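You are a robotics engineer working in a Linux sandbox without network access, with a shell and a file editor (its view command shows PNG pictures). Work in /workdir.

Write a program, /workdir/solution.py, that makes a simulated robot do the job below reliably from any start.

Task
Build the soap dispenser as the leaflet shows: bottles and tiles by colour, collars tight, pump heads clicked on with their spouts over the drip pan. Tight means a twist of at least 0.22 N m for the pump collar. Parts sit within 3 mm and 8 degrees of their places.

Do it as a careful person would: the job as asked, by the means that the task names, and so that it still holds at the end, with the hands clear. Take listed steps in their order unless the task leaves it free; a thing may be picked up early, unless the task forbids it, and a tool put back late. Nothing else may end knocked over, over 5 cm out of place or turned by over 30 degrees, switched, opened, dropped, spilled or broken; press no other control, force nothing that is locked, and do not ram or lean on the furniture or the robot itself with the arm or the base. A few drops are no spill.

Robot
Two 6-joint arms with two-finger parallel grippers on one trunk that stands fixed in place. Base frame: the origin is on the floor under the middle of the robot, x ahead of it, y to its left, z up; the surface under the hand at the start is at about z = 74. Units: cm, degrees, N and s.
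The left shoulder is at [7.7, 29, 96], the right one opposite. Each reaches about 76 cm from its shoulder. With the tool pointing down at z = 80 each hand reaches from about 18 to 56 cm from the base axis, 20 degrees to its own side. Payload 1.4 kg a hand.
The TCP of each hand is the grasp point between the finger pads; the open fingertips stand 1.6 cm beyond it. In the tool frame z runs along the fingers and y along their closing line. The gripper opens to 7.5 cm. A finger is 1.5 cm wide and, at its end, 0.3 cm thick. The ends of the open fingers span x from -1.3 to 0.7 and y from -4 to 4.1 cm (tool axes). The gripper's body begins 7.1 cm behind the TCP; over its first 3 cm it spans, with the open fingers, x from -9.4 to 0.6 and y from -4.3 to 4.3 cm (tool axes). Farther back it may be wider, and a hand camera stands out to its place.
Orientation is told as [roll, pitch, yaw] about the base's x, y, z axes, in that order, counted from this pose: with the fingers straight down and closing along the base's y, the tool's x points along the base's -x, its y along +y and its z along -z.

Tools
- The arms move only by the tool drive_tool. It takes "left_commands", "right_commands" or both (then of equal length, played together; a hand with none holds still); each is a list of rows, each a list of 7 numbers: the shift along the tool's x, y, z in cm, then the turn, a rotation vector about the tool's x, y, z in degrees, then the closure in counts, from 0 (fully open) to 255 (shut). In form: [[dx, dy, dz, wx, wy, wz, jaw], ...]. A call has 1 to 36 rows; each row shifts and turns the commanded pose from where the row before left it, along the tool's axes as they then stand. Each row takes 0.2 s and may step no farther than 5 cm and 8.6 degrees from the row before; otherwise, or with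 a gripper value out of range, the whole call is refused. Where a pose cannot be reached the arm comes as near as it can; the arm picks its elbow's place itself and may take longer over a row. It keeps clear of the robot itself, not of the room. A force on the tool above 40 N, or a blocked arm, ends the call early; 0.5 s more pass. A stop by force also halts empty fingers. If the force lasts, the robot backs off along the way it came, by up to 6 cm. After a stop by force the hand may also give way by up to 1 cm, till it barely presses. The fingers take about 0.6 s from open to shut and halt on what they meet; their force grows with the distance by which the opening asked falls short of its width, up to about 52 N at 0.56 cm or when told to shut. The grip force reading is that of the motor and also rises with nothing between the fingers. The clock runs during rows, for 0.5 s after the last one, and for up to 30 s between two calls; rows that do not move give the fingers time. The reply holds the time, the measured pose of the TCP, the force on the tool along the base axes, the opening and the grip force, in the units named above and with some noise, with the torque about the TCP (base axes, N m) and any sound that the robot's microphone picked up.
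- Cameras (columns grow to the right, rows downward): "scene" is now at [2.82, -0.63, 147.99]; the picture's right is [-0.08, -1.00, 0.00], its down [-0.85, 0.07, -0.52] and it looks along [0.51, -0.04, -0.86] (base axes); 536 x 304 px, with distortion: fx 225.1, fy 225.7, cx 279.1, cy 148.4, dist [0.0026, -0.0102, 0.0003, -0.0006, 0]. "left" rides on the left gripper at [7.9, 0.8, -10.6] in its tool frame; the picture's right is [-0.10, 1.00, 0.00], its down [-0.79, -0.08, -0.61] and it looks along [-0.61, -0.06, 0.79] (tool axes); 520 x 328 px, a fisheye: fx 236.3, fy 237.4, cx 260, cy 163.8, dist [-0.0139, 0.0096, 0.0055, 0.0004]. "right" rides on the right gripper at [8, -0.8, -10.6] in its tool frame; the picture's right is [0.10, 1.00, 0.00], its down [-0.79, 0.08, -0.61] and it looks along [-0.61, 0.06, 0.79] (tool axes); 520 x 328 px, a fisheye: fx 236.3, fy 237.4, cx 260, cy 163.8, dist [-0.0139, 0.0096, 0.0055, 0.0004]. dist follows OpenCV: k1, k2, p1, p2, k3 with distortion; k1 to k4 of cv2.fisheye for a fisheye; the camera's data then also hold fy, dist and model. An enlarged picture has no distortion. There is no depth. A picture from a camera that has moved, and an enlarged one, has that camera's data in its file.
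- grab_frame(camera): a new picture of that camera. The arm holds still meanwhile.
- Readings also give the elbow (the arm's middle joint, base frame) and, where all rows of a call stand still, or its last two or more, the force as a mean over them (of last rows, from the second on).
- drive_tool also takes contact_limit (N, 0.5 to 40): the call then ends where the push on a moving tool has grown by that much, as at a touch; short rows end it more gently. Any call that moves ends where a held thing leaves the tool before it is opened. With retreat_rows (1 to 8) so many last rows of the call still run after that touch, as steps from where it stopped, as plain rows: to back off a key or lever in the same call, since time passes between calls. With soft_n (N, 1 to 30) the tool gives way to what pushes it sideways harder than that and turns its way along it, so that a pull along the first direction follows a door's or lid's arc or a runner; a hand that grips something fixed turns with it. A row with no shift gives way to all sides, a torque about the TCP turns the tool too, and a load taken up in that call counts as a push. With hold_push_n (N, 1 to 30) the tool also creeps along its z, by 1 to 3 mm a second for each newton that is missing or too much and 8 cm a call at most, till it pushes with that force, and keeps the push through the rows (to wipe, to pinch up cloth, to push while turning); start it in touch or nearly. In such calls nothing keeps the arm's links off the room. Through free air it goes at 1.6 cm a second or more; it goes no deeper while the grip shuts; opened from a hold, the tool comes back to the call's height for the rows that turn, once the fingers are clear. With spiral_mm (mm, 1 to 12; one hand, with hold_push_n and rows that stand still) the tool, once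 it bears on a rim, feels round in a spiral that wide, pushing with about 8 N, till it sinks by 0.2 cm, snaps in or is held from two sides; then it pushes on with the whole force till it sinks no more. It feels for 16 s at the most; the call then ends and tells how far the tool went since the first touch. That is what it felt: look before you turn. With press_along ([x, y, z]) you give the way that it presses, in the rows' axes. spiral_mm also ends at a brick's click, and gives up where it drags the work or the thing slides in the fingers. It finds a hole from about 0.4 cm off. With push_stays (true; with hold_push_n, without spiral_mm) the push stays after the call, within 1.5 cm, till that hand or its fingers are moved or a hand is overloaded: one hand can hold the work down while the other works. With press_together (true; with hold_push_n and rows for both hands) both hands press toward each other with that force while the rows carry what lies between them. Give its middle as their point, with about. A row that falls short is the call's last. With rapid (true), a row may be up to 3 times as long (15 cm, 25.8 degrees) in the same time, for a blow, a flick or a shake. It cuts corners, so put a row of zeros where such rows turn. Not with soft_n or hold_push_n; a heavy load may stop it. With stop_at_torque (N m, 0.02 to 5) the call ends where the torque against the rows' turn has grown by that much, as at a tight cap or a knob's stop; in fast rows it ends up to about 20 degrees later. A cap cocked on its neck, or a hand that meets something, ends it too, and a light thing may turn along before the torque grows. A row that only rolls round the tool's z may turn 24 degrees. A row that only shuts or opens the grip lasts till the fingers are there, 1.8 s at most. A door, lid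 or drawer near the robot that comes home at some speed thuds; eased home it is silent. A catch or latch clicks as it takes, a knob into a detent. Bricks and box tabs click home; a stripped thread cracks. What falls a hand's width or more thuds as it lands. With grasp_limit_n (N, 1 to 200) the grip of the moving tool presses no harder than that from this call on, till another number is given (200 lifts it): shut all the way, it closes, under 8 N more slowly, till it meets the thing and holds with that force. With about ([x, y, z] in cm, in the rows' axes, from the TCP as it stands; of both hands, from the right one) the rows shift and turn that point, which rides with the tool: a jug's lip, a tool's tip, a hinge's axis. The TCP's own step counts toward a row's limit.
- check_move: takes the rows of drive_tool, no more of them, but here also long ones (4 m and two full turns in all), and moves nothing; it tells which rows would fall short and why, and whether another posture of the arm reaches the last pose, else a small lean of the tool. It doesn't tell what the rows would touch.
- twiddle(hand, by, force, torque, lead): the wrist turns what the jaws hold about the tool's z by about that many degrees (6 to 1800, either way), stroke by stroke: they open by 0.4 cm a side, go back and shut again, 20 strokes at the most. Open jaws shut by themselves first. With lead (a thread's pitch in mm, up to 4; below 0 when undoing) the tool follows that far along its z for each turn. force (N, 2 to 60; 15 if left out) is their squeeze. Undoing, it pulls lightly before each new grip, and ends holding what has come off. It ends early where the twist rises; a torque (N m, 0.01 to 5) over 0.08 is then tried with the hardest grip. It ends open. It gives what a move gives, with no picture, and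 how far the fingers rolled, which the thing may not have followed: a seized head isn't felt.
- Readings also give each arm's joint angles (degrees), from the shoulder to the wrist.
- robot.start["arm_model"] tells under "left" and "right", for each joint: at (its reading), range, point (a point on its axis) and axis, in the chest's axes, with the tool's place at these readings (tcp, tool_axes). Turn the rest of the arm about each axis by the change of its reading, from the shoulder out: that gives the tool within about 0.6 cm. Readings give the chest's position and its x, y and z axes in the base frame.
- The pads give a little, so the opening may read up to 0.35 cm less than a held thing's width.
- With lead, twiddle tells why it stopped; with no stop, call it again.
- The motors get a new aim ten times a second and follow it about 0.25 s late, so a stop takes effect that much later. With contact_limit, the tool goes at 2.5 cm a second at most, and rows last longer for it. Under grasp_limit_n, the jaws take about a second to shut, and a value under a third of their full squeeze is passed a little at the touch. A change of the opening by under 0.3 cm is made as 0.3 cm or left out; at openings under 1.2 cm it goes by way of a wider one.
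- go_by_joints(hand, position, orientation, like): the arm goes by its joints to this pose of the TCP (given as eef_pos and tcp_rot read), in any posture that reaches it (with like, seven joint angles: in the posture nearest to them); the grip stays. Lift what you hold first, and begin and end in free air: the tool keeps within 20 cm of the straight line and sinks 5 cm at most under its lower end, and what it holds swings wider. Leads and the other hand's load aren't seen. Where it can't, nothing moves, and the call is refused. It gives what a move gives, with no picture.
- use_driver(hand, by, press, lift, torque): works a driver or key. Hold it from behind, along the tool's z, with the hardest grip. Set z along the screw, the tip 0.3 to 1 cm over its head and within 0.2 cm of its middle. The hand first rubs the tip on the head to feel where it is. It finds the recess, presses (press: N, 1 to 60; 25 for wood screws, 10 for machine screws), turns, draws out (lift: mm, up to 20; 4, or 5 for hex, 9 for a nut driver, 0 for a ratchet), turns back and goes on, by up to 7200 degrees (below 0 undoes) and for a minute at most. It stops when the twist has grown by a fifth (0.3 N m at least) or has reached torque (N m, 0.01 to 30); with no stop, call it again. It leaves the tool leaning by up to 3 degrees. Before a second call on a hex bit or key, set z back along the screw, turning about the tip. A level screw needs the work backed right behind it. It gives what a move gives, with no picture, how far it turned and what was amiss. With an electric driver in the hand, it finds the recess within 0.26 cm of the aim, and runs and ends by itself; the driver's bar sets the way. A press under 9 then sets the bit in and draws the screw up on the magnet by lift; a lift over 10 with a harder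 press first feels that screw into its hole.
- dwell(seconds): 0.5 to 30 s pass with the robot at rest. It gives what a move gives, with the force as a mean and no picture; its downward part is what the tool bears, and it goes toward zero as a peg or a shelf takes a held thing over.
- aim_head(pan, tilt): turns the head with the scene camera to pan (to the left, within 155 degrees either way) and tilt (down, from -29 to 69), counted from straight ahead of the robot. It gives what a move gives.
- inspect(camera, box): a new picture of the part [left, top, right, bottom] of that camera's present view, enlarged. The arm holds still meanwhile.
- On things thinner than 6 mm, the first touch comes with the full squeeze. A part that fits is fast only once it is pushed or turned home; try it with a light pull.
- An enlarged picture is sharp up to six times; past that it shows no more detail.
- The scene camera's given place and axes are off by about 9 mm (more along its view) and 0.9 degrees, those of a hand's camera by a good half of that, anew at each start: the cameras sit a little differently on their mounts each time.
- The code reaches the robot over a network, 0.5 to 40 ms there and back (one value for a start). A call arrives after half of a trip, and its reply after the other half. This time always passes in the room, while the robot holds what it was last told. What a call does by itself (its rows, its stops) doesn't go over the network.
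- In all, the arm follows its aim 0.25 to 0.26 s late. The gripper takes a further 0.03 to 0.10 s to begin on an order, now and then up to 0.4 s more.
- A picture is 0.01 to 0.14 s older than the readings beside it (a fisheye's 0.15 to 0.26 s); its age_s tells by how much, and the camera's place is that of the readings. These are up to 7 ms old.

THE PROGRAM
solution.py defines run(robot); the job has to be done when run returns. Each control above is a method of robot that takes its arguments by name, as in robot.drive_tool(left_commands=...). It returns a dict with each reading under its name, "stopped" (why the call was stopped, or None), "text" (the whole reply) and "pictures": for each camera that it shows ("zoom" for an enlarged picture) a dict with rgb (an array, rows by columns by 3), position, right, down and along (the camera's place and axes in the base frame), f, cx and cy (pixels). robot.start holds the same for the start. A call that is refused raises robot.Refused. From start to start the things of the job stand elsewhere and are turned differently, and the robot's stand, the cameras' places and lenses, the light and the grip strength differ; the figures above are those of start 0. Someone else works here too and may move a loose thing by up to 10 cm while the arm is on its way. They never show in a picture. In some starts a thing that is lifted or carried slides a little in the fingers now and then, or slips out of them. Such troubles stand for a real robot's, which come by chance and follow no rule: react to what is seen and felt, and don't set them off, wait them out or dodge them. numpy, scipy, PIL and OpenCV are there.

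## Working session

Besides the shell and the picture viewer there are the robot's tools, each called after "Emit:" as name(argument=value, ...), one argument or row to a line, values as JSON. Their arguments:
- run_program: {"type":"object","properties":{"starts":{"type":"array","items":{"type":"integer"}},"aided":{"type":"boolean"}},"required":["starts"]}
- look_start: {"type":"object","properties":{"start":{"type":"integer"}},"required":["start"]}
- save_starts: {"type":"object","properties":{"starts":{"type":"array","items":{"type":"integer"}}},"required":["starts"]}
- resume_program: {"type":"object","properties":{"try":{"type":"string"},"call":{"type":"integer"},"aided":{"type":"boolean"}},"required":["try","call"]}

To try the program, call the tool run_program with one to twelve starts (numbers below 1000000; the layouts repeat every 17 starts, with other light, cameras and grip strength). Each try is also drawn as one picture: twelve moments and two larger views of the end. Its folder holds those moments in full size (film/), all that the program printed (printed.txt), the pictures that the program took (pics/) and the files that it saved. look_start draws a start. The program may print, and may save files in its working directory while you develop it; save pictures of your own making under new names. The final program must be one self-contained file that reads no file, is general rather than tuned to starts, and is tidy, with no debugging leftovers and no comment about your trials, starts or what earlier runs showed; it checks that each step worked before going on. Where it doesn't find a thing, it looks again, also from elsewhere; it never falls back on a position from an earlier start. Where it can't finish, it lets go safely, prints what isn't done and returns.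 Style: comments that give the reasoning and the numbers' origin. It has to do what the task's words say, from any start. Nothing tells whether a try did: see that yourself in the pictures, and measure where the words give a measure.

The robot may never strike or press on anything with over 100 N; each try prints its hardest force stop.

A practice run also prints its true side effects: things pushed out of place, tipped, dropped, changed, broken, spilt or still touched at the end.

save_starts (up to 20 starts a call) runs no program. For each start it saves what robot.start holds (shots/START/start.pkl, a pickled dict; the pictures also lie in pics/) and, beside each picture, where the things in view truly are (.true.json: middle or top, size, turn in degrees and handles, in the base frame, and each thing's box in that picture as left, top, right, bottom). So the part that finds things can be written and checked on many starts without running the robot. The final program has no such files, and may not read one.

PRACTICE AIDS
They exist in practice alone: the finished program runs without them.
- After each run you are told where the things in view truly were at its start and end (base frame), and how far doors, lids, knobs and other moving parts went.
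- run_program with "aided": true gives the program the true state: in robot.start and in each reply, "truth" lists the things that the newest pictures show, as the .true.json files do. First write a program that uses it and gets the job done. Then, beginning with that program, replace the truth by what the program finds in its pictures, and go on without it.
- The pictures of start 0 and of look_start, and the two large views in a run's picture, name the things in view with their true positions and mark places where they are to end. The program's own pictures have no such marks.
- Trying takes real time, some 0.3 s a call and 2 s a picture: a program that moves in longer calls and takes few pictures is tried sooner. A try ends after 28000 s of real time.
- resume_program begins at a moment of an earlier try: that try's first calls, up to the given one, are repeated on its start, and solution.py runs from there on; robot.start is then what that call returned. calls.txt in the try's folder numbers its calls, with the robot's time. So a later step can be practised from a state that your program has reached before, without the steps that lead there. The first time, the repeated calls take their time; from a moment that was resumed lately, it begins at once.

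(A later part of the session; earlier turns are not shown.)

```bash
cd /workdir && cat src/model.py && cat src/parts.py
```

```text
# ----------------------------------------------------------------------------
# The kit's shapes (cm), measured in enlarged pictures from many sides
# ----------------------------------------------------------------------------

def block(lo, hi, paint, **more):
    return Solid([(x, y, z) for x in (lo[0], hi[0]) for y in (lo[1], hi[1]) for z in (lo[2], hi[2])],
                 paint, **more)


def lathe(profile, paint, at=(0, 0), sides=36, **more):
    """An upright round solid through the given (radius, height) pairs."""
    turns = np.arange(sides) * 2 * np.pi / sides
    return Solid([(at[0] + r * math.cos(t), at[1] + r * math.sin(t), z) for r, z in profile for t in turns],
                 paint, **more)


def rod(a, b, radius, paint):
    """A round bar between two points of the x-z plane."""
    a, b = np.array(a, float), np.array(b, float)
    up = np.cross((b - a) / np.linalg.norm(b - a), [0, 1, 0])
    return Solid([p + radius * (math.cos(t) * up + [0, math.sin(t), 0])
                  for p in (a, b) for t in np.arange(16) * np.pi / 8], paint)


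def rounded(lo, hi, radius, paint):
    """A block with rounded edges."""
    q = np.radians([0, 30, 60, 90])
    octant = [(math.cos(a) * math.cos(b), math.sin(a) * math.cos(b), math.sin(b)) for a in q for b in q[:3]]
    middle, half = (np.array(hi) + lo) / 2, (np.array(hi) - lo) / 2
    return Solid([middle + np.array([i, j, k]) * (half - radius + radius * np.array(d))
                  for d in octant + [(0, 0, 1)] for i in (-1, 1) for j in (-1, 1) for k in (-1, 1)], paint)


def hole(radius, z, y=0.0):
    """A hole in a level face. Only its rim counts, as anything may show through it."""
    return lathe([(radius, z - 0.01), (radius, z + 0.01)], 'other', (0, y))


def board(low, high, **more):
    """The leaflet between two heights. It is an A3 sheet that leans back by 30 degrees."""
    return Solid([(z * math.tan(math.radians(30)) + x, y, z) for z in (low, high) for x in (0, 0.3)
                  for y in (21.1, -21.1)], 'white', spacing=0.6, **more)


def fence(x, y, half_x, half_y, wall, height, lead):
    """Four dark walls on the base round a rectangle, with a lead-in along their inner top edge."""
    top = BASE_TOP + height
    section = [(0, BASE_TOP), (wall, BASE_TOP), (wall, top), (lead, top), (0, top - 2 * lead)]
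    walls = []
    for s in (-1, 1):
        walls.append([(x + s * (half_x + d), y + e * (half_y + wall), z) for d, z in section for e in (-1, 1)])
        walls.append([(x + e * (half_x + wall), y + s * (half_y + d), z) for d, z in section for e in (-1, 1)])
    return [Solid(corners, 'dark') for corners in walls]


# The kit's frame: origin on the mat under the middle socket, x to the back, y to the left.
BASE_TOP, PITCH, SLOT_X, PAN_X, POST_Y = 1.55, 6.6, -3.8, -7.1, 10.4
SOCKET_Y = (PITCH, 0.0, -PITCH)
MAT_THICKNESS, MAT_LO, MAT_HI = 0.9, (-24.7, -38.7), (7.7, 38.2)
SHOULDER, BOTTLE_TOP = 8.0, 10.6
RACK_TOP, RACK_HOLES = 10.6, (5.5, 0.0, -5.5)

BASE = [rounded((-9.7, -11.62, 0), (3.35, 11.62, BASE_TOP), 0.33, 'marble'),
        *fence(PAN_X, 0, 1.68, 9.08, 0.3, 0.38, 0.1),
        *(wall for y in SOCKET_Y for wall in fence(0, y, 2.35, 2.35, 0.4, 1.4, 0.125)),
        *(wall for y in SOCKET_Y for wall in fence(SLOT_X, y, 0.3, 2.25, 0.3, 0.8, 0.1)),
        *(lathe([(0.39, BASE_TOP), (0.39, 10.6), (0.24, 10.75)], 'chrome', (0, y), 20)
          for y in (POST_Y, -POST_Y))]
MAT = [block((*MAT_LO, -MAT_THICKNESS), (*MAT_HI, 0), 'mat', spacing=0.6),
       block((-28, -62, -3), (35, 62, -MAT_THICKNESS), 'table', mute=True, spacing=50)]
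RACK = [block((-1.55, -9, RACK_TOP - 0.6), (1.55, 9, RACK_TOP), 'wood'),
        *(block((-1.55, y - 0.39, 0), (1.55, y + 0.39, RACK_TOP - 0.6), 'wood') for y in (8.61, -8.61))]
LEAFLET = [board(0, 12), board(12, 32, mute=True)]
YOKE_STAND = [block((-2.15, y - 0.37, -0.9), (2.15, y + 0.37, 0), 'wood', mute=True) for y in (-7.45, 7.45)]
TILE_STAND = [block((x - 0.2, -1.5, 0), (x + 0.2, 1.5, 0.7), 'wood') for x in (-0.6, 0.6)]

# Each part's frame has its origin under its middle and stands as the part does when built in.
# The insert's origin is under its flange; the head's is under its hub, the spout along -x.
DOT = {c: [lathe([(1.2, 0), (1.2, 0.01)], c)] for c in COLOURS}
TILE = {c: [block((-0.25, -2.2, 0), (0.25, 2.2, 2.97), c, spacing=0.12)] for c in COLOURS}
BOTTLE = {c: [rounded((-2.29, -2.29, 0), (2.29, 2.29, SHOULDER - 0.03), 0.5, c),
              lathe([(1.24, SHOULDER - 0.03), (1.24, BOTTLE_TOP - 0.03)], c, spacing=0.12)] for c in COLOURS}
# The pan's walls mirror the mat, so only its rim can be relied on.
PAN = [block((-1.6, -9, 1.47), (1.6, 9, 1.5), 'steel'), block((-1.59, -8.99, 0), (1.59, 8.99, 1.47), 'other', mute=True)]
YOKE = [block((-2.1, -11.4, 0), (2.1, 11.4, 0.8), 'dark'), *(hole(1.4, 0.8, y) for y in SOCKET_Y),
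        *(hole(0.525, 0.8, y) for y in (POST_Y, -POST_Y))]
INSERT = [lathe([(0.08, -9.85), (0.21, -9.55), (0.21, -3.75)], 'white', sides=16),
          lathe([(0.21, -3.75), (0.75, -2.8), (0.75, 0)], 'white', spacing=0.12),
          lathe([(1.17, 0), (1.17, 0.2)], 'white'),
          lathe([(0.6, 0.2), (0.6, 1.6)], 'white', spacing=0.1),
          lathe([(0.35, 1.6), (0.35, 2.95), (0.27, 3.05)], 'white', sides=20, spacing=0.1)]
COLLAR = [lathe([(1.645, 0), (1.645, 1.95), (1.62, 2)], 'chrome', sides=64, spacing=0.12),
          hole(0.66, 2), hole(1.3, 0)]
HEAD = [lathe([(1.15, 0), (1.15, 1.7), (1.0, 1.85)], 'dark', sides=48, spacing=0.12),
        rod((-1, 0, 1.3), (-4.52, 0, 1.3), 0.285, 'dark'),
        rod((-4.52, 0, 1.3), (-5.18, 0, 0.81), 0.285, 'dark')]


# The hand, in the tool's frame. A finger's sections: z, x of its slanted edge, and the y of its
# inner and outer face counted from its pad.
SECTIONS = [(1.42, -0.6, 0, 0.28), (-1.24, -2.85, 0.06, 0.77), (-3.35, -4.63, 0.2, 1.64), (-5.2, -7.5, 0.4, 2.5)]
FINGERS = [[Solid([(x, side * y, z) for z, back, inner, outer in SECTIONS[k:k + 2]
                   for x in (0.63, back) for y in (inner, outer)], 'dark', spacing=0.15) for k in range(3)]
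           + [block((-9.4, min(side * 0.4, side * 3), -6.6), (0.8, max(side * 0.4, side * 3), -5.0), 'dark', mute=True)]
           for side in (1, -1)]
PALM = [block((-9.4, -4.6, -8.9), (0.9, 4.6, -5.9), 'dark', mute=True)]
WRIST = [lathe([(2.9, -15), (2.9, -8.9)], 'dark', (-4.4, 0), 12, spacing=1.5),
         block((-10, -4.5, -24), (2, 4.5, -15), 'dark', spacing=1.5),
         block((-1.5, -0.9, -12.5), (7, 0.9, -11.3), 'dark', spacing=1.0)]
CAMERA = block((-1.3, -1.3, -2.4), (1.3, 1.3, 0.1), 'dark', spacing=0.8)  # in the camera's own frame
# Points over the hand's surface, too dense for a post to slip between them.
FINGER_SKIN = np.array([(x, y, z) for z in np.arange(1.55, -6.7, -0.5)
                        for back, inner, outer in [[np.interp(-z, -np.array(SECTIONS)[:, 0], column)
                                                    for column in np.array(SECTIONS)[:, 1:].T]]
                        for x in np.linspace(back, 0.63, int((1.8 - back) / 0.6))
                        for y in ((inner, (inner + outer) / 2, outer) if x == back else (outer,))])
BODY_SKIN = np.vstack([[(x, y, -5.9 if abs(y) < 2 else -5.0) for x in np.linspace(-9.4, 0.9, 18) for y in np.linspace(-4.6, 4.6, 16)],
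                       PALM[0].points[::4], *(s.points for s in WRIST)])
PAD = np.array([0, 0, 0.7])  # the point between the pads that is put on a part's grip point
PLATE = [block((-10, -46.5, 80), (16.3, 46.5, 84.5), 'other', mute=True, spacing=50)]  # it carries the arms


def finger_skin(opening):
    return np.vstack([FINGER_SKIN * (1, side, 1) + (0, side * opening / 2, 0) for side in (1, -1)])


# ----------------------------------------------------------------------------
# The parts: how each may lie, how it is gripped and how it goes in
# ----------------------------------------------------------------------------

class Rest:
    """A way to lie on level ground: turned by turn, with the point at that height over the ground.
    Within half of period either way it looks different from each side. stand is what holds it up."""

    def __init__(self, period, turn=(0, 0, 0), point=(0, 0, 0), height=0.0, stand=(), leaning=False):
        self.pose = up(height) @ pose(R=rot(turn)) @ pose(-np.array(point, float))
        self.period, self.stand, self.leaning = period, list(stand), leaning

    def yaws(self, step):
        return np.arange(0, max(self.period, 1), step) - self.period / 2


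class Kind:
    """shapes: solids by colour. rests: how it lies as laid out; tumbles: how else, after a fall.
    grips: (point, tool's yaws, width, reluctance) in the part's frame. turns: the yaws in which it
    may be built in. entry: how far it goes down into its seat; caught: the height over its seat under
    which it is past every rim. squeeze: the grip in N. spare: its solids that the shutting fingers
    must not brush. leans: by how much it may be tipped back as it goes in, to lengthen the arm's reach."""
    TILTS = (-135, -120, -105, -90, -75, -60, -50, -40, -30, -15, 0, 10, 20, 28, 35, 42, 48, 54, 60, 75, 90, 105, 120, 135)

    def __init__(self, name, shapes, rests, tumbles, grips, turns, entry, caught, squeeze=30, spare=(), leans=(0,)):
        self.name, self.shapes, self.rests, self.tumbles = name, shapes, rests, tumbles
        self.turns, self.leans, self.entry, self.caught, self.squeeze = turns, leans, entry, caught, squeeze
        grasps = [(tool(point, yaw, tilt) @ pose(-PAD), width, cost)
                  for point, yaws, width, cost in grips for yaw in yaws for tilt in self.TILTS]
        if spare:
            grasps = [(T, width, cost) for T, width, cost in grasps
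                      if clearance(apply(T, finger_skin(width))[None], [(spare, np.eye(4))])[0] > 0.2]
        self.grasps, self.widths, self.reluctance = map(np.array, zip(*grasps))


ROUND, SQUARE = tuple(range(0, 360, 15)), (0, 90, 180, 270)
# The fingertips end about 1 cm under a grip point, which sets the grip points' least heights. Long
# parts are best taken on the camera's side of their middle, so that it sees their near end.
TILES = Kind('tile', TILE, [Rest(180, stand=TILE_STAND)], [Rest(180), Rest(180, (0, 90, 0), (0, 0, 1.5), 0.25)],
             [((0, 0, 2.45), (0, 180), 4.4, 0), ((0, 0, 2.45), (90, 270), 0.5, 6),
              *(((x, 0, 2.4), (0, 180), 4.4, 15 + 10 * abs(x)) for x in (-0.9, -0.7, 0.7, 0.9))], (0,), 0.8, 0.35)
PANS = Kind('drip pan', {None: PAN}, [Rest(180)], [],
            [((0, -side * y, z), (side * 90,), 3.2, cost) for side in (1, -1)
             for y, z, cost in ((2.5, 1.6, 0), (0, 1.6, 2), (5, 1.6, 2), (-3, 1.6, 5), (1, 1.9, 10))], (0, 180), 0.4, 0.2)
BOTTLES = Kind('bottle', BOTTLE, [Rest(90), Rest(360, (0, 90, 0), (0, 0, 5), 2.29),
                                  *(Rest(360, turn, leaning=True) for turn in ((15, 0, 0), (11, 11, 0)))], [],
               [((0, 0, 9.5), ROUND, 2.5, 0), ((0, 0, 6.2), SQUARE, 4.6, 3), ((0, 0, 4.6), SQUARE, 4.6, 4)], SQUARE, 1.4, 0.4)
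YOKES = Kind('yoke', {None: YOKE}, [Rest(180, height=0.9, stand=YOKE_STAND)], [Rest(180)],
             [((0, -side * y, 1.15), (side * 90,), 4.2, cost) for y, cost in ((3.3, 0), (0, 1), (6.6, 2))
              for side in (1, -1)], (0, 180), BOTTLE_TOP - SHOULDER, 0.55, squeeze=45, leans=(0, 5))
INSERTS = Kind('pump insert', {None: INSERT}, [], [Rest(360, (0, 84.3, 0), (0, 0, -3.4), 0.83)],
               [((0, 0, 1.5), ROUND, 1.2, 0)], ROUND, 9.85, 0.5)
COLLARS = Kind('collar', {None: COLLAR}, [Rest(0)], [Rest(360, (0, 90, 0), (0, 0, 1), 1.65), Rest(0, (0, 180, 0), height=2)],
               [((0, 0, z), ROUND, 3.3, cost) for z, cost in ((1.45, 0), (0.9, 6), (2, 8))], ROUND, 3.8, 0.35)
HEADS = Kind('pump head', {None: HEAD}, [Rest(360)],
             [Rest(360, (0, 180, 0), height=1.85), *(Rest(360, (side * 90, 0, 0), (0, 0, 0.9), 1.15) for side in (1, -1))],
             [((0, 0, z), (yaw, yaw + 180), 2.3, (yaw / 50) ** 2 + cost) for yaw in range(-40, 41, 10)
              for z, cost in ((1.35, 0), (0.8, 6), (1.95, 8))], (0,), 1.0, 0.75, squeeze=45, spare=HEAD[1:])


class Part:
    def __init__(self, kind, colour=None, T=None):
        self.kind, self.colour, self.solids = kind, colour, kind.shapes[colour]
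        self.name = f'{colour} {kind.name}' if colour else kind.name
        self.T = T  # None while it has not been found
        self.last = None  # the pose in which it was lost
        self.built = self.fallen = False
        self.turns = kind.turns
        corners = np.vstack([s.box for s in self.solids])
        self.middle = (corners.min(0) + corners.max(0)) / 2
        self.size = max(4.5, 1.1 * np.linalg.norm(corners - self.middle, axis=1).max())
        self.keyed = 0 if kind in (INSERTS, COLLARS, HEADS) else corners[:, 1].max()  # the lever of a wrong yaw
        self.points = np.vstack([s.points[::6] for s in self.solids])

    @property
    def body(self):
        return self.solids, self.T

    @property
    def draw(self):
        """How far it has to be lifted to come free."""
        return self.kind.entry + 0.5 if self.kind is INSERTS and lean_of(self.T) < 30 else 1.5
```

```bash
cd /workdir && cat src/build.py
```

```text
# ----------------------------------------------------------------------------
# The job
# ----------------------------------------------------------------------------

# Heights over the top of a bottle's neck, as felt and seen: the collar's underside where its thread
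# begins and when it is home, and the underside of a head that has clicked on.
COLLAR_LOOSE, COLLAR_HOME, HEAD_HOME = -0.8, -1.5, 2.05
THREAD_PITCH = 0.25
# The task asks for 0.22 N m. The joints' friction blurs the reading by about 0.1, and the pads
# slip on the collar at 0.6 and more, without harm to the thread.
TIGHT = 0.38


def height_of(hand, goal):
    """How far the held part is over goal."""
    return offset(hand.pose @ hand.hold, goal)[2]


class Seat:
    """The place of a part in the finished dispenser."""

    def __init__(self, kind, colour, T):
        self.kind, self.colour, self.T = kind, colour, T
        self.name = f'{colour} {kind.name}' if colour else kind.name
        self.part, self.done = None, False

    def suits(self, part):
        return part.kind is self.kind and part.colour in (None, self.colour) and not part.built


class Job(Workplace):
    def __init__(self, robot):
        super().__init__(robot)
        self.seats = []
        self.origin = None  # where the held part came from, and how far it goes down into that place

    def prepare(self):
        self.find_kit()
        neck = BASE_TOP + BOTTLE_TOP
        for kind, x, z in ((TILES, SLOT_X, BASE_TOP), (PANS, PAN_X, BASE_TOP), (BOTTLES, 0, BASE_TOP),
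                           (YOKES, 0, BASE_TOP + SHOULDER), (INSERTS, 0, neck), (COLLARS, 0, neck + COLLAR_LOOSE),
                           (HEADS, 0, neck + HEAD_HOME)):  # the leaflet's order
            for colour, y in [(None, 0)] if kind in (PANS, YOKES) else zip(self.order, SOCKET_Y):
                self.seats.append(Seat(kind, colour, self.kit @ pose((x, y, z))))
        for hand in self.hands[::-1]:
            self.take_bearings(hand)
        # What is tall has to be known before the hands go down between the things.
        self.search_by_hand(lambda: all(p.T is not None for p in self.parts if p.kind in (BOTTLES, INSERTS)))

    def build(self):
        for kind in dict.fromkeys(seat.kind for seat in self.seats if not seat.done):
            if kind is BOTTLES:
                self.make_room()
            # A bottle that lies or leans comes last, when there is room round it.
            for seat in sorted((s for s in self.seats if s.kind is kind and not s.done), key=lambda s: any(
                    s.suits(p) and p.colour and (p.T is None or lean_of(p.T) > 8) for p in self.parts)):
                troubles = []
                while not seat.done:
                    checkpoint(self, seat.name)  #DBG
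                    try:
                        self.fill(seat)
                    except Trouble as why:
                        print(f'{seat.name}: {why}')
                        note('TROUBLE', seat.name, why)  #DBG
                        self.recover()
                        troubles.append(str(why))
                        if len(troubles) == 12 or troubles.count(str(why)) == 5:
                            return

    def make_room(self):
        """Moves those small parts into the open that the rising dispenser would shut in."""
        coming = [(s.kind.shapes[s.colour if s.kind is BOTTLES else None], s.T) for s in self.seats
                  if s.kind in (BOTTLES, YOKES, INSERTS, COLLARS)]

        def effort(part, T):
            return min((self.rate_grasps(hand, part, T, self.bodies(part) + coming) + part.kind.reluctance).min()
                       for hand in self.hands)

        for part in self.parts:
            if part.kind in (COLLARS, HEADS) and part.T is not None and effort(part, part.T) > 8:
                plans = [self.plan(part, *place) for place in self.free_places(part, 30) if effort(part, place[0]) < 3]
                note('ROOM', part.name, part.T[:3, 3], effort(part, part.T), [p and round(p.cost) for p in plans])  #DBG
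                if any(plans):
                    plan = min(filter(None, plans), key=lambda plan: plan.cost)
                    plan.final = False
                    try:
                        self.pick(part, plan)
                        self.put(plan)
                    except Trouble as why:
                        print(f'{part.name}: {why}')
                        self.recover()

    def fill(self, seat):
        """Brings a part to the seat and fastens it."""
        for _ in range(5):
            if seat.part is None:
                part, plan = self.choose(seat)
                note('=====', seat.name, plan.hand.name, 'final', plan.final, 'tilts', tilt_of(part.T @ plan.grasp), tilt_of(plan.goal @ plan.grasp), 'cost', plan.cost, plan.goal[:3, 3])  #DBG
                self.pick(part, plan)
                self.put(plan)
                if plan.final:
                    seat.part, part.built = part, True
        if seat.part is None:
            raise Trouble('it was set down again and again on its way')
        if seat.kind is COLLARS:
            self.tighten(seat)
        if seat.kind is HEADS:
            self.straighten(seat)
        seat.done = True

    def choose(self, seat):
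        """The part for the seat that is easiest to bring there, and the plan for it."""
        parts = [p for p in self.parts if seat.suits(p)]
        if all(p.T is None for p in parts) or any(p.T is None and p.last is not None for p in parts):
            self.search(lambda: any(p.T is not None for p in parts))
        parts = [p for p in parts if p.T is not None]
        if not parts:
            self.ghosts.clear()
            raise Trouble('it is nowhere to be seen')
        best = None
        for count in (0, 30, 90, 250):
            for part in parts:
                if part.kind is INSERTS:  # it cannot stand, but it can wait in another bottle
                    stops = [(s.T, INSERTS.entry) for s in self.seats if count and s.kind is INSERTS and s is not seat
                             and not any(p.T is not None and apart(p.T, s.T)[0] < 1 for p in self.parts if p.kind is INSERTS)]
                else:
                    stops = []
                plan = self.plan(part, seat.T, part.kind.entry, stops + self.free_places(part, count))
                if plan and (best is None or plan.cost < best[1].cost):
                    best = part, plan
            if best and (count or best[1].cost < 18):
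                return best
        for part in parts:  # seen from afar, it may not lie quite as it seemed
            hand = self.hands[int(part.T[1, 3] < 0)]
            if self.hover(hand, apply(part.T, part.middle), 10, 0):
                self.find_again(hand, part)
        raise Trouble('no hand can take it there')

    def find_again(self, hand, part, close=False):
        """Measures a loose part that was last seen from afar, or close by. If it is gone, it counts as lost."""
        loose = leeway(self.kit, part.solids, part.T)
        if part.fallen or part.kind is INSERTS or 2 < lean_of(part.T) % 90 < 88:
            loose = max(loose, (0.3, 3, 3) if part.fallen else (0.3, 2, 2))
        spreads = [0.5, 0.5, *loose, 4], [1.2, 1.2, *loose, 12]
        if close:
            spreads = [0.12, 0.12, *np.add(loose, (0.08, 0, 0)) / (1.5, 3, 3), 1.5], [0.5, 0.5, *loose, 5]
        if not self.measure(hand, part, *spreads):
            if part.last is not None:
                self.ghosts.append(part.T)
            part.last, part.T = part.T, None
            raise Trouble(f'the {part.name} is not where it was')

    def recover(self):
        """Empties the hands and gets them clear, so that a step can begin anew, and in another way."""
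        hand, T = self.errand
        hand.mishaps.append(T)
        for hand in self.hands:
            part = hand.held
            try:
                if part and hand.width > 0.45 * hand.gripped:
                    self.set_down(hand)
            except Trouble as why:
                print(f'{part.name}: {why}')
            if hand.held:
                part.last, part.T, part.fallen = hand.pose @ hand.hold, None, True
                hand.held = None
            if hand.jaw > counts(hand.width):
                hand.set_jaws(hand.width + 1)
            try:
                hand.lift(max(0.0, min(4, TABLE_TOP + 22 - hand.pose[2, 3])))
            except Trouble:
                pass

    def set_down(self, hand):
        """Sets the held part on the open mat, as it now sits in the fingers, or else back where it was."""
        part, grasp = hand.held, inv(hand.hold)
        places = [self.origin, *self.free_places(part, 40)]
        poses = np.array([T for T, _ in places]) @ grasp
        cost = self.rate(hand, poses, hand.gripped + 0.9, 2.3, self.bodies(part))
        cost += np.linalg.norm((poses - hand.pose)[:, :3, 3], axis=1) / 20
        cost[0] = min(cost[0], 100) + 8
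        T, entry = places[cost.argmin()]
        self.put(Plan(hand, grasp, hand.gripped + 0.1, T, T, entry, False, 0))

    # -- taking and placing

    def pick(self, part, plan):
        self.grip(part, plan)
        if not plan.hand.lift(part.draw + 2):
            raise Trouble(f'the {part.name} does not come free')

    def grip(self, part, plan):
        hand = plan.hand
        self.use(hand)
        hand.jaw = counts(plan.width + 1.6)
        self.travel(hand, up(4) @ part.T @ plan.grasp)
        for n in range(5):
            self.find_again(hand, part, close=n > 0)
            miss = apply(hand.pose, PAD) - apply(part.T @ plan.grasp, PAD)
            note('pick miss', miss, apart(hand.pose, part.T @ plan.grasp)[1])  #DBG
            if np.linalg.norm(miss) < 0.15 + 0.1 * n and apart(hand.pose, part.T @ plan.grasp)[1] < 1.5 + n:
                break
            if n and miss[2] > 0.3 and hand.lag > 0.4 and hand.force[2] > 6:
                raise Trouble(f'the fingers meet something beside the {part.name}')
            # The fingers only go down round the part from right above it.
            hand.approach(up(3 * (np.linalg.norm(miss[:2]) > 1)) @ part.T @ plan.grasp)
        else:
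            raise Trouble(f'the hand does not settle at the {part.name}')
        if apply(part.T, part.points)[:, 2].max() < ground(self.kit, part.T[:3, 3]) + 1:
            # So flat a thing is only caught by fingertips that touch the ground.
            for _ in range(5):
                if hand.lag < 0.6 and hand.force[2] < 6:
                    hand.lift(-0.25)
        hold = inv(hand.pose) @ part.T
        hold[1, 3] -= apply(hold, apply(plan.grasp, PAD))[1]  # the fingers centre what they take
        hand.set_jaws(0, grasp_limit_n=part.kind.squeeze)
        if not plan.width - 0.45 < hand.width < plan.width + 0.3:
            raise Trouble(f'the fingers shut to {hand.width} cm on the {part.name}')
        self.origin = part.T, part.draw - 0.5
        self.ghosts.clear()
        hand.held, hand.hold, hand.grip, hand.gripped = part, hold, hold, hand.width

    def check_hold(self, hand, learn=True, margin=0.2):
        """Looks at the held part and what is round it; gives the part's pose in the room.

        One view fixes a small part's turn less well than its pose before the grip did, so that
        pose counts unless the part fits better by margin after a slide between the pads."""
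        part = hand.held
        views = self.survey(hand, apply(hand.pose @ hand.hold, part.middle), part.size, learn)
        T = views[0].T @ inv(hand.mount)
        roll = np.r_[0, 0, 0, hand.grip[:3, 2]]  # what is round can also roll between the pads
        firm, slid = (self.fit(hand, part, views, T @ hand.grip, T @ pose(PAD), spread(s) + np.outer(roll, roll) * a ** 2)
                      for s, a in (([0.07, 0.04, 0.07, 0.4, 0.6, 0.4], 1), ([0.5, 0.06, 0.6, 1, 8, 1], 6)))
        if slid.support > 0.5 and slid.score > firm.score + margin:
            note('SLID', slid.delta)  #DBG
            hand.grip = hand.hold = inv(T) @ slid.motion @ T @ hand.grip
        elif firm.support > 0.42:
            hand.hold = inv(T) @ firm.motion @ T @ hand.grip
        part.T = T @ hand.hold
        return part.T

    def align(self, hand, goal, within, margin):
        """Brings the held part to goal by sight."""
        for n in range(4):
            hand.approach(goal @ inv(hand.hold))
            miss = offset(self.check_hold(hand, margin=margin), goal)
            note('align', miss)  #DBG
            reach = np.linalg.norm(miss[:2]) + 0.5 * abs(np.radians(miss[5])) * hand.held.keyed
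            if reach < within + 0.03 * n and np.abs(miss[3:5]).max() < 1 + 0.3 * n:
                break

    def put(self, plan):
        """Sets the held part into its place, lets go and sees that it sits."""
        hand, goal = plan.hand, plan.held_at
        part = hand.held
        fitted = plan.entry > 0.3  # else it is only set down
        self.travel(hand, up(plan.entry + 2) @ goal @ inv(hand.hold))
        self.check_hold(hand)
        if apart(inv(hand.hold), plan.grasp)[1] > 6 and np.isinf(self.rate(
                hand, np.array([goal @ inv(hand.hold)]), hand.width, 0, self.bodies(part))[0]) and plan.final:
            raise Trouble('it has turned too far between the fingers')
        hand.heard = ''
        for attempt in range(4):
            self.align(hand, up(plan.entry + 0.4) @ goal, 0.08 if fitted else 0.3, (0.2, 0.04)[attempt % 2])
            told(self, hand, goal)  #DBG
            caught = part.kind.caught if fitted else 0.8
            # A collar that has come near its thread is caught by it, and would lift the bottle.
            if self.lower(hand, goal, caught) or part.kind is COLLARS and height_of(hand, goal) < 0.6:
                break
            note('BLOCKED', attempt)  #DBG
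            told(self, hand, goal)  #DBG
            if attempt == 3 and not plan.final:
                break
            hand.lift(plan.entry + 1 - height_of(hand, goal))
        else:
            raise Trouble('it does not go in')
        if part.kind is HEADS and plan.final:
            self.click(hand, goal)
        self.release(hand, plan.width)
        part.T = goal = plan.goal
        if part.kind in (COLLARS, HEADS) and plan.final:  # these are looked at as they are fastened
            return
        found = self.measure(hand, part, [0.1, 0.1, 0.15, 1, 1, 1.5], [0.5, 0.5, 0.7, 6, 6, 8])
        miss = offset(part.T, goal)
        note('RESULT', part.name, found, miss)  #DBG
        told(self, hand, goal)  #DBG
        if not found:
            part.last, part.T, part.fallen = goal, None, True
            raise Trouble('it is not to be seen where it was put')
        if plan.final:
            # The task allows 3 mm and 8 degrees; a part that has gone home is well within that.
            if np.linalg.norm(miss[:2]) > 0.3 + 0.02 * part.keyed or miss[2] > max(0.25, part.kind.caught) or np.linalg.norm(miss[3:5]) > 4 or abs(miss[5]) > 5 and part.kind.turns is not ROUND:
                raise Trouble('it does not sit right')
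            part.T = goal

    def lower(self, hand, goal, caught):
        """Lowers the held part until it bears on something; tells whether that is less than caught over goal.

        The push shows in the force reading, which friction blurs by 2.5 N, and in how far the soft
        arm trails its command. Some 7 N slide a part down a lead-in; short steps keep it under 15."""
        top = height_of(hand, goal)
        for _ in range(40):
            height = height_of(hand, goal)
            left = height - hand.lag + 0.5
            if left < 0.05 or max(hand.force[2], 9 * hand.lag) > (7 if height > caught else 4.5):
                break
            hand.lift(-min(left, 1.0 if 2.3 < height < top - 0.7 else 0.45), 0.5, still=1)
        note('felt', offset(hand.pose @ hand.hold, goal))  #DBG
        return height_of(hand, goal) < caught

    def click(self, hand, goal):
        """Presses the held head down its stem until it snaps on. That takes 25 N at the most."""
        for _ in range(9):
            note('click', hand.force[2], height_of(hand, goal), hand.heard)  #DBG
            if 'snap' in hand.heard or 'click' in hand.heard or hand.force[2] > 31:
                break
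            hand.lift(-0.3, 0.3)
        # The arm is eased again: pulling would lift the bottle, and pushing would make it jump.
        hand.lift(max(0.0, hand.lag - 0.2), 0.4)

    def release(self, hand, width):
        hand.held = None
        hand.set_jaws(width + 0.8)
        hand.lift(4)

    def straighten(self, seat):
        """Sees that the head's spout points over the pan, and turns it there if it does not."""
        part = seat.part
        hand = min(self.hands, key=lambda hand: apart(hand.pose, seat.T)[0])
        for _ in range(4):
            part.built = False  # it is not a landmark while it is in doubt
            found = self.measure(hand, part, [0.06, 0.06, 0.1, 1.2, 1.2, 8], [0.1, 0.1, 0.5, 2, 2, 15])
            miss = offset(part.T, seat.T)
            note('RESULT head', found, miss)  #DBG
            told(self, hand, seat.T)  #DBG
            if not found or miss[2] > 0.5:
                seat.part, part.last, part.T, part.fallen = None, part.T, part.T if found else None, True
                raise Trouble('it has not clicked on')
            if abs(miss[5]) < 4:
                break
            part.T = seat.T @ spin(miss[5])
            plan = self.plan(part, seat.T, 0)
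            if plan is None:
                break
            hand = plan.hand
            self.grip(part, plan)
            hand.turn(hand.poses(hand.aimed), -offset(part.T, seat.T)[5], still=3, stop_at_torque=0.3)
            self.release(hand, plan.width)
        part.T, part.built = seat.T, True
        if abs(miss[5]) > 7:
            raise Trouble('its spout does not point over the pan')

    # -- the collars

    def strokes(self, seat):
        """The hand, its pose on the collar and the yaws from there through which it can best turn it."""
        best, yaws = None, np.arange(-130, 131, 10)
        for hand, tilt in itertools.product(self.hands, (0, 10, 20, 28, 35, 42, 48, 54)):
            grip = seat.T[:3, 3] + (0, 0, 1.45 + COLLAR_HOME - COLLAR_LOOSE)
            poses = np.array([tool(grip, yaw, tilt) @ pose(-PAD) for yaw in yaws])
            costs = self.rate(hand, poses, 4.3, 4, self.bodies(seat.part))
            for first, steps in itertools.product(range(len(yaws)), range(3, 13)):
                if first + steps < len(yaws):
                    cost = costs[first:first + steps + 1].max() + 60 / steps + (apart(hand.pose, poses[first])[0] > 15)
                    if np.isfinite(cost) and (best is None or cost < best[0]):
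                        best = cost, hand, poses[first + steps // 2], -10 * (steps // 2), 10 * (steps - steps // 2)
        if best is None:
            raise Trouble('no hand can turn it')
        note('STROKES', best[0], best[1].name, tilt_of(best[2]), yaw_of(best[2] @ pose(R=DOWN)), best[3:])  #DBG
        return best[1:]

    def tighten(self, seat):
        """Screws the collar down clockwise, stroke by stroke, until it is tight."""
        part = seat.part
        hand, T, end, start = self.strokes(seat)
        self.use(hand)
        hand.jaw = counts(4.2)
        self.travel(hand, up(4) @ T)
        part.built = False  # it is not a landmark while it moves
        if not self.measure(hand, part, [0.05, 0.05, 0.3, 1, 1, 0.1], [0.2, 0.2, 0.6, 5, 5, 0.1]):
            seat.part, part.last, part.T, part.fallen = None, part.T, None, True
            raise Trouble('the collar is not on its bottle')
        # How far it stands above its home; the hand goes down with it.
        above = np.clip(part.T[2, 3] - seat.T[2, 3] + COLLAR_LOOSE - COLLAR_HOME, 0, COLLAR_LOOSE - COLLAR_HOME)
        hand.approach(up(above) @ T)
        for angle in (end, start):  # a look at either end teaches the arm's errors along the stroke
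            hand.turn(T, angle, -above, still=2)
            self.survey(hand, apply(part.T, part.middle), part.size)
        turned, friction, tight = 0, [], False
        while not tight and turned < 2200:
            hand.turn(T, start, -above, still=0)
            hand.set_jaws(0, grasp_limit_n=200 if above < 0.2 else 35)
            if not 2.9 < hand.width < 3.6:
                raise Trouble(f'the fingers shut to {hand.width} cm on the collar')
            # 2.5 mm of lead press the thread together with 3 or 4 N, and keep the bottle down.
            whole = hand.turn(T, end, 0.25 - above, still=2, stop_at_torque=0.15)
            angle = yaw_of(hand.pose @ inv(T))
            turned += start - angle
            above = max(0.0, above - THREAD_PITCH * (start - angle) / 360)
            if whole:
                friction.append(hand.torque[2])
            elif angle - end > 22:
                tight = self.pull_tight(hand, T, angle, np.median(friction or [0.05]))
            note('stroke', turned, above, whole, hand.torque, tight)  #DBG
            hand.set_jaws(4.2)
        hand.lift(4)
        part.T = up(COLLAR_HOME - COLLAR_LOOSE) @ seat.T
        home = part.T
        found = self.measure(hand, part, [0.05, 0.05, 0.3, 1, 1, 0.1], [0.2, 0.2, 0.6, 5, 5, 0.1])
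        note('RESULT collar', found, offset(part.T, home), turned)  #DBG
        told(self, hand, home)  #DBG
        if not tight or found and offset(part.T, home)[2] > 0.3:
            raise Trouble('the collar does not come tight')
        part.T, part.built = home, True

    def pull_tight(self, hand, T, angle, friction):
        """Turns on in small steps, each of which adds about 0.1 N m once the collar is home."""
        hand.set_jaws(0, grasp_limit_n=200)
        sink, most = (T - hand.poses(hand.aimed))[2, 3] + 0.1, 0
        for _ in range(8):
            angle -= 2.5
            hand.turn(T, angle, sink, still=3)
            most = max(most, hand.torque[2] - friction)
            if most > TIGHT:
                break
        hand.turn(T, angle + 2.5, sink, still=2)  # unwinds the arm, so that it does not spring when the fingers open
        return most > TIGHT - 0.06

    def finish(self):
        """Gets the hands clear and says what is left."""
        try:
            self.park(*self.hands)
        except Trouble as why:
            print(why)
        left = [seat.name for seat in self.seats if not seat.done]
        print('The dispenser is built.' if self.seats and not left else 'Not done: ' + (', '.join(left) or 'everything'))


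def run(robot):
    robot = Counted(robot)  #DBG
    job = Job(robot)
    try:
        job.prepare()
        job.build()
    except Trouble as why:
        print(why)
    job.finish()
```

```bash
cd /workdir && cat src/job.py
```

```text
# ----------------------------------------------------------------------------
# The workplace: what stands where, and the ways between
# ----------------------------------------------------------------------------

class Plan:
    """A hand, its pose in the part's frame, the part's width there, the part's pose at the end and
    as it is held to go in, how far it goes down into that place, and whether that is its seat or
    only a stop on the way."""

    def __init__(self, hand, grasp, width, goal, held_at, entry, final, cost):
        self.hand, self.grasp, self.width = hand, grasp, width
        self.goal, self.held_at, self.entry, self.final, self.cost = goal, held_at, entry, final, cost


def tilt_of(T):
    return np.degrees(np.arccos(np.clip(-T[..., 2, 2], -1, 1)))


class Workplace:
    PARKING = (27, 47, 101)  # for the left hand: beside the work and out of the head camera's way

    def __init__(self, robot):
        self.robot = robot
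        self.hands = [Hand(robot, 'left'), Hand(robot, 'right')]
        self.kit = self.order = self.rack = None
        self.ghosts = []  # where a lost part seemed to lie, but did not
        self.errand = None  # the hand that travelled last, and where to
        self.scenery = []  # bodies that are known well enough to take bearings from
        self.clutter = [(PLATE, np.eye(4))]  # bodies that are only in the way
        # Those that hide the most come first, as they are looked for in this order.
        self.parts = [*(Part(BOTTLES, c) for c in COLOURS), Part(YOKES), Part(PANS), *(Part(TILES, c) for c in COLOURS),
                      *(Part(kind) for kind in (INSERTS, HEADS, COLLARS) for _ in SOCKET_Y)]

    def bodies(self, but=None):
        return self.scenery + self.clutter + [p.body for p in self.parts if p is not but and p.T is not None]

    # -- planning

    def rate(self, hand, poses, widths, rise, bodies):
        """A cost for working at each of the tool poses and coming down to it from rise higher up
        (inf where the arm cannot, or the hand would touch something)."""
        widths = np.broadcast_to(widths, poses.shape[:-2])
        costs = np.full(widths.shape, np.inf)
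        upright = tilt_of(poses) < 62
        if not upright.any():
            return costs
        # A round part offers the same pose many times over.
        _, first, again = np.unique(np.c_[poses[upright].reshape(-1, 16), widths[upright]].round(3) + 0.0,
                                    axis=0, return_index=True, return_inverse=True)
        poses, widths = poses[upright][first], widths[upright][first]
        cost, room, fit = np.full(len(poses), np.inf), np.full(len(poses), np.inf), np.arange(len(poses))
        for height in (0, rise):
            if len(fit):
                q, there = hand.solve(up(height) @ poses[fit])
                near = (there > 3.5) & (poses[fit, 0, 3] < 36)  # a gap of a centimetre counts as 10 degrees
                there[near] = np.minimum(there[near], 10 * hand.plate_gap(q[near]) - 1)
                room[fit] = np.min([room[fit], there, 10 * hand.wrist_gap(q, bodies) + 2], 0)
                fit = fit[room[fit] > 3.5]
        for width in np.unique(widths[fit]):
            alike = fit[widths[fit] == width]
            for some in np.array_split(alike, len(alike) // 200 + 1):
                points = hand.points(width) @ poses[some, :3, :3].swapaxes(1, 2) + poses[some, None, :3, 3]
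                gap = np.min([clearance(points + (0, 0, height), bodies, 1.0) for height in (0, 1.5, 4)], 0)
                cost[some] = np.where(gap > 0.05, 4 * (1 - gap) ** 2 + np.maximum(16 - room[some], 0) ** 2 / 40, np.inf)
        for T in hand.mishaps:
            miss = untwist(inv(T) @ poses)
            cost += 8 * np.exp(-((poses - T)[:, :2, 3] ** 2).sum(1) / 5 ** 2 - (miss[:, 3:] ** 2).sum(1) / 20 ** 2)
        costs[upright] = (cost + 0.7 * (tilt_of(poses) / 30) ** 2 + 10 * poses[:, 2, 1] ** 2)[again.ravel()]
        return costs

    def rate_grasps(self, hand, part, T, bodies):
        """The cost of each of the part's grasps, were it to lie at T among those bodies."""
        kind = part.kind
        sunk = ground(self.kit, T[:3, 3]) - apply(T, part.points)[:, 2].min()
        if abs(sunk) < 0.35:  # an error of sight, which the hand shares
            T = up(sunk) @ T
        cost = self.rate(hand, T @ kind.grasps, np.minimum(kind.widths + 1.6, FULL_OPENING),
                         max(part.draw + 2, 4), bodies + [(part.solids, T)])
        if kind is BOTTLES:  # it is heavy enough to swivel between the pads if taken beside its middle
            cost += np.linalg.norm(((T @ kind.grasps @ [*PAD, 1])[:, :3] - apply(T, (0, 0, 4.4)))[:, :2], axis=1)
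        return cost

    def plan(self, part, seat, entry, stops=()):
        """The first leg of the best way to bring the part to its seat, or None. On the way it may
        be set down twice, at any of the stops (pose, entry), and be taken again by either hand."""
        kind, places = part.kind, [*stops, (seat, entry)]
        leans, turns = np.array(list(itertools.product(kind.leans, part.turns))).T
        goals = np.array([[T @ pose(R=rpy(0, -lean, 0)) @ spin(turn) for lean, turn in zip(leans, turns)] for T, _ in places])
        rise = max(e for _, e in places) + 2
        taking, placing = [], []  # hand, place, (turn,) grasp
        for hand in self.hands:
            there = self.rate(hand, goals[:, :, None] @ kind.grasps, kind.widths + 0.8, rise, self.bodies(part))
            here = self.rate_grasps(hand, part, part.T, self.bodies(part))
            taking.append(np.vstack([here, there[:-1, 0]]) + kind.reluctance + 3)
            placing.append(there + leans[:, None])
        taking, placing = np.array(taking), np.array(placing)
        arriving = placing.min(2)
        legs = np.array([(leaving[:, None] + arriving).min((0, 2)) for leaving in taking.swapaxes(0, 1)])
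        onward = np.r_[np.full(len(stops), np.inf), 0]  # from each place to the seat
        for _ in range(2):
            onward[:-1] = (legs[1:] + onward).min(1)
        total = taking[:, None, None, 0] + placing + onward[:, None, None]
        h, place, turn, g = np.unravel_index(total.argmin(), total.shape)
        if np.isfinite(total.min()):
            return Plan(self.hands[h], kind.grasps[g], kind.widths[g], places[place][0] @ spin(turns[turn]),
                        goals[place, turn], places[place][1], place == len(stops), total.min())
        return None

    def free_places(self, part, count):
        """So many poses in which the part could be set down on the open mat, spread at random."""
        rests = [rest for rest in part.kind.rests + part.kind.tumbles if not rest.stand and not rest.leaning
                 and abs(apply(rest.pose, part.points)[:, 2].min()) < 0.1]
        if lean_of(part.T) < 30:  # what stands the right way up stays so
            rests = [rest for rest in rests if lean_of(rest.pose) < 30]
        others = [body for body in self.bodies(part) if body[0] is not MAT]
        rng, places = np.random.default_rng(count), []
        for _ in range(40 * count if rests else 0):
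            x, y = rng.uniform(np.add(MAT_LO, 3), np.subtract(MAT_HI, 3))
            T = self.kit @ pose((x, y, 0)) @ spin(rng.uniform(0, 360)) @ rests[len(places) % len(rests)].pose
            # The robot's own plate would hide a thing that lay nearer than 24 cm from its head camera.
            points = apply(T, part.points)
            if T[0, 3] > 24 and on_mat(self.kit, points, -0.4).all() and clearance(points[None], others)[0] > 1.6:
                places.append((T, 0.3))
            if len(places) == count:
                break
        return places

    # -- moving

    def travel(self, hand, T):
        """Goes to T: straight up, across by the joints, and straight down, as low as is clear."""
        self.errand = hand, T
        start, (goal, room) = hand.aimed, hand.solve(T)
        if room < -0.7:
            raise Trouble('a pose is out of reach')
        ends = hand.poses(np.array([start, goal]))
        points = hand.points(hand.width)
        if hand.held:
            points = np.vstack([points, apply(hand.hold, hand.held.points)])
        bodies, routes = self.bodies(hand.held), []
        for rise in (0, 2, 5, 8, 12, 16, 21):
            legs = []
            for q, end in zip((start, goal), ends):
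                height = ends[:, 2, 3].max() + rise - end[2, 3] if rise else 0
                count = math.ceil(height / 1.5)
                legs.append([q])
                for k in range(1, count + 1):
                    higher, room = hand.solve(up(height * k / count) @ end, legs[-1][-1])
                    if room < 0:  # out of reach as it stands: raise the shoulder and let the tool tip up
                        higher = legs[-1][-1] - [0, 1.6, 0, 0, 0, 0]
                    legs[-1].append(higher)
            count = math.ceil(np.abs(legs[0][-1] - legs[1][-1]).max() / 2) + 1
            path = np.array([*legs[0][:-1], *np.linspace(legs[0][-1], legs[1][-1], count + 1), *legs[1][-2::-1]])
            poses = hand.poses(path)
            gap = clearance(points @ poses[:, :3, :3].swapaxes(1, 2) + poses[:, None, :3, 3], bodies, 2.5)
            gap = np.minimum(gap, hand.wrist_gap(path, bodies))
            # Near its ends the way can be no freer than they are.
            away = np.linalg.norm(poses[:, None, :2, 3] - ends[:, :2, 3], axis=2) + 0.1 * np.abs(path[:, None, 5] - path[[0, -1], 5])
            wanted = np.minimum((gap[[0, -1]] - 0.3 + 0.4 * away).min(1), 2.4)
            routes.append(((gap - wanted).min(), path, poses))
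            if routes[-1][0] >= 0:
                break
        lack, path, poses = max(routes, key=lambda route: route[0])
        note('travel', hand.name, T[:3, 3], 'rise', rise, 'lack', lack)  #DBG
        # Rows of up to 3.5 cm or 7 degrees (17 cm a second), shorter at both ends.
        steps = np.maximum(*(np.linalg.norm(part, axis=1) / most for part, most in
                             zip(np.split(untwist(inv(poses[:-1]) @ poses[1:]), 2, axis=1), (3.5, 7))))
        along = np.r_[0, np.cumsum(steps + 1e-6)]
        count = math.ceil(along[-1]) + 2
        pace = np.minimum(np.minimum(np.arange(count) + 1, count - np.arange(count)) / 3, 1)
        marks = np.cumsum(pace) * along[-1] / pace.sum()
        hand.glide(np.array([np.interp(marks, along, angles) for angles in path.T]).T, 0.2)

    def park(self, *hands):
        for hand in hands:
            T = tool(np.multiply(self.PARKING, (1, hand.side, 1)), 0, 5)
            if apart(hand.pose, T)[0] > 4:
                self.travel(hand, T)

    def use(self, hand):
        """Gets the other arm out of this hand's way."""
        self.park(*(other for other in self.hands if other is not hand))

    def hover(self, hand, at, height, yaw):
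        """Points the fingers at a place from that much higher up, about at that yaw, if the arm can."""
        choices = list(itertools.product((0, -15, 15, -30, 30, -50, 50), (-20, -10, 0, 10, 20, 30, 40)))
        poses = np.array([tool(at, yaw + more, tilt) @ up(-height / math.cos(math.radians(tilt))) for more, tilt in choices])
        cost = self.rate(hand, poses, hand.width, 0, self.bodies()) + [(more / 20) ** 2 for more, _ in choices]
        cost += 10 * ((poses @ hand.mount)[:, 0, 3] < min(PLATE[0].box[-1, 0], 40 - at[0]))  # the plate hides what is near
        if np.isfinite(cost.min()):
            self.use(hand)
            self.travel(hand, poses[cost.argmin()])
        return np.isfinite(cost.min())

    # -- looking

    def survey(self, hand, at=None, size=0.0, learn=True):
        """Takes pictures and finds the hand's pose from what stands firm. Gives the views."""
        views = hand.look(at, size)
        if hand.held:
            hand.held.T = hand.pose @ hand.hold
        known = self.scenery + [p.body for p in self.parts if p.built]
        loose = [p.body for p in self.parts if not p.built and p.T is not None]
        hand.locate(views, known, self.clutter + loose + hand.bodies(hand.pose), learn)
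        return views

    def fit(self, hand, part, views, T, pivot, prior):
        others = self.bodies(part) + hand.bodies(views[0].T @ inv(hand.mount))
        fit = Fit(views, [(part.solids, T)], others, pivot, prior, small=True)
        note('fit', part.name, fit.delta, np.sqrt(np.diag(fit.cov)), 'sup', fit.support, fit.weakest, 'score', fit.score, fit.count, fit=fit)  #DBG
        return fit

    def measure(self, hand, part, near, far):
        """Looks for the part where it is thought to be, and tells whether it is there. near is
        the likely error (cm and degrees); a place within far has to fit clearly better."""
        views = self.survey(hand, apply(part.T, part.middle), part.size)
        pivot = apply(part.T, (0, 0, part.middle[2]))
        near, far = (self.fit(hand, part, views, part.T, pose(pivot), spread(sigma) + hand.doubt(pivot))
                     for sigma in (near, far))
        fit = far if far.score + far.support + far.weakest / 2 > near.score + near.support + near.weakest / 2 + 0.15 else near
        if near.shown < 25:  # it is hidden from here, so nothing speaks against its place
            return True
        # Its own shadow can hide half of a dark part's rim. A long part's sides also fit where it is not.
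        found = fit.support > 0.42 and fit.count >= 15 and fit.weakest >= {PANS: 0.4, YOKES: 0.1}.get(part.kind, 0)
        if found:
            part.T = fit.motion @ part.T
        return found

    def look_over(self, view, hands=(), on_base=False):
        """Searches a view for whatever has not been found yet."""
        finder = Finder(view, self.kit, on_base)
        arms = [body for hand in hands for body in hand.bodies(view.T @ inv(hand.mount))]
        if not any(solids is LEAFLET for solids, _ in self.clutter):
            self.clutter += [(LEAFLET, T) for T, _ in finder.find(LEAFLET, [Rest(60)], self.bodies() + arms)]
        if self.rack is None:
            for self.rack, _ in finder.find(RACK, [Rest(180)], self.bodies() + arms):
                self.scenery.append((RACK, self.rack))
                for part, y in zip((p for p in self.parts if p.kind is INSERTS), RACK_HOLES):
                    part.T = self.rack @ pose((0, y, RACK_TOP))  # each is measured before it is taken
        for name in dict.fromkeys(p.name for p in self.parts if p.T is None):
            lost = [p for p in self.parts if p.name == name and p.T is None]
            kind, solids = lost[0].kind, lost[0].solids
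            rests = kind.rests + kind.tumbles * any(p.last is not None for p in lost)
            found = [(T, rest) for T, rest in finder.find(solids, rests, self.bodies() + arms, len(lost) + len(self.ghosts))
                     if all(apart(T, ghost)[0] > 1.5 for ghost in self.ghosts)]
            for part, (T, rest) in zip(lost, found):
                if rest.stand:
                    self.clutter.append((rest.stand, T))
                if kind is TILES and part.last is not None:
                    T, part.turns = right_way_up(view, T), (0, 180)  # both its faces bear the name
                part.T = T
                note('FOUND', part.name, T[:3, 3], yaw_of(T), lean_of(T))  #DBG

    def find_kit(self):
        """Finds the kit and all that can be seen of its parts with the head camera."""
        self.park(*self.hands)
        for pan, tilt in ((0, 60), (15, 52), (-15, 52), (0, 68)):
            self.robot.aim_head(pan=pan, tilt=tilt)
            view = panorama(self.robot)
            found = find_kit(view)
            if found:
                self.kit, self.order = found
                self.scenery = kit_bodies(*found)
                self.look_over(view)
                return
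        raise Trouble('the base with its three dots is not to be seen')

    def take_bearings(self, hand):
        """Learns the errors of a hand's camera and arm from its fingers and from the base, seen from three sides."""
        hand.calibrate()
        seen = 0
        for yaw in (-20, -60, 15, -40, 0, 35):
            if seen < 3 and self.hover(hand, apply(self.kit, (-3, 4 * hand.side, 0)), 19, yaw * hand.side):
                self.survey(hand)
                seen += hand.sight.support > 0.6
        if not seen:
            raise Trouble(f"the {hand.name} hand's camera does not find the base")

    def search(self, done):
        """Looks for what is missing until done() is true: with the head, then with the hands from place to place."""
        self.park(*self.hands)
        view = panorama(self.robot)
        place_head(view, self.kit, self.order, self.bodies()[len(self.scenery):])
        self.look_over(view)
        self.search_by_hand(done)
        for hand in self.hands:  # it may have fallen onto the base
            at = apply(self.kit, (-5, 3 * hand.side, BASE_TOP))
            if not done() and any(p.T is None and p.fallen for p in self.parts) and self.hover(hand, at, 20, -20 * hand.side):
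                self.look_over(self.survey(hand, at, 18)[1], [hand], on_base=True)

    def search_by_hand(self, done):
        wanted = [p.kind for p in self.parts if p.T is None]
        sides = (1, -1) if set(wanted) & {TILES, PANS, BOTTLES, YOKES} else (-1, 1)  # parts are laid out by kind
        places = [p.last[:3, 3] for p in self.parts if p.T is None and p.last is not None]
        places += [apply(self.kit, (x, side * y, 0)) for side in sides
                   for x, y in ((-19, 30), (0, 28), (-19, 8), (12, 40), (-10, 46), (-28, 40))]
        for x, y, _ in places:
            hand, at = self.hands[int(y < self.kit[1, 3])], np.array([max(x, 22), y, self.kit[2, 3]])
            if not done() and self.hover(hand, at, 24, 0):
                for view in self.survey(hand, at, 18)[::-1]:
                    self.look_over(view, [hand])
```

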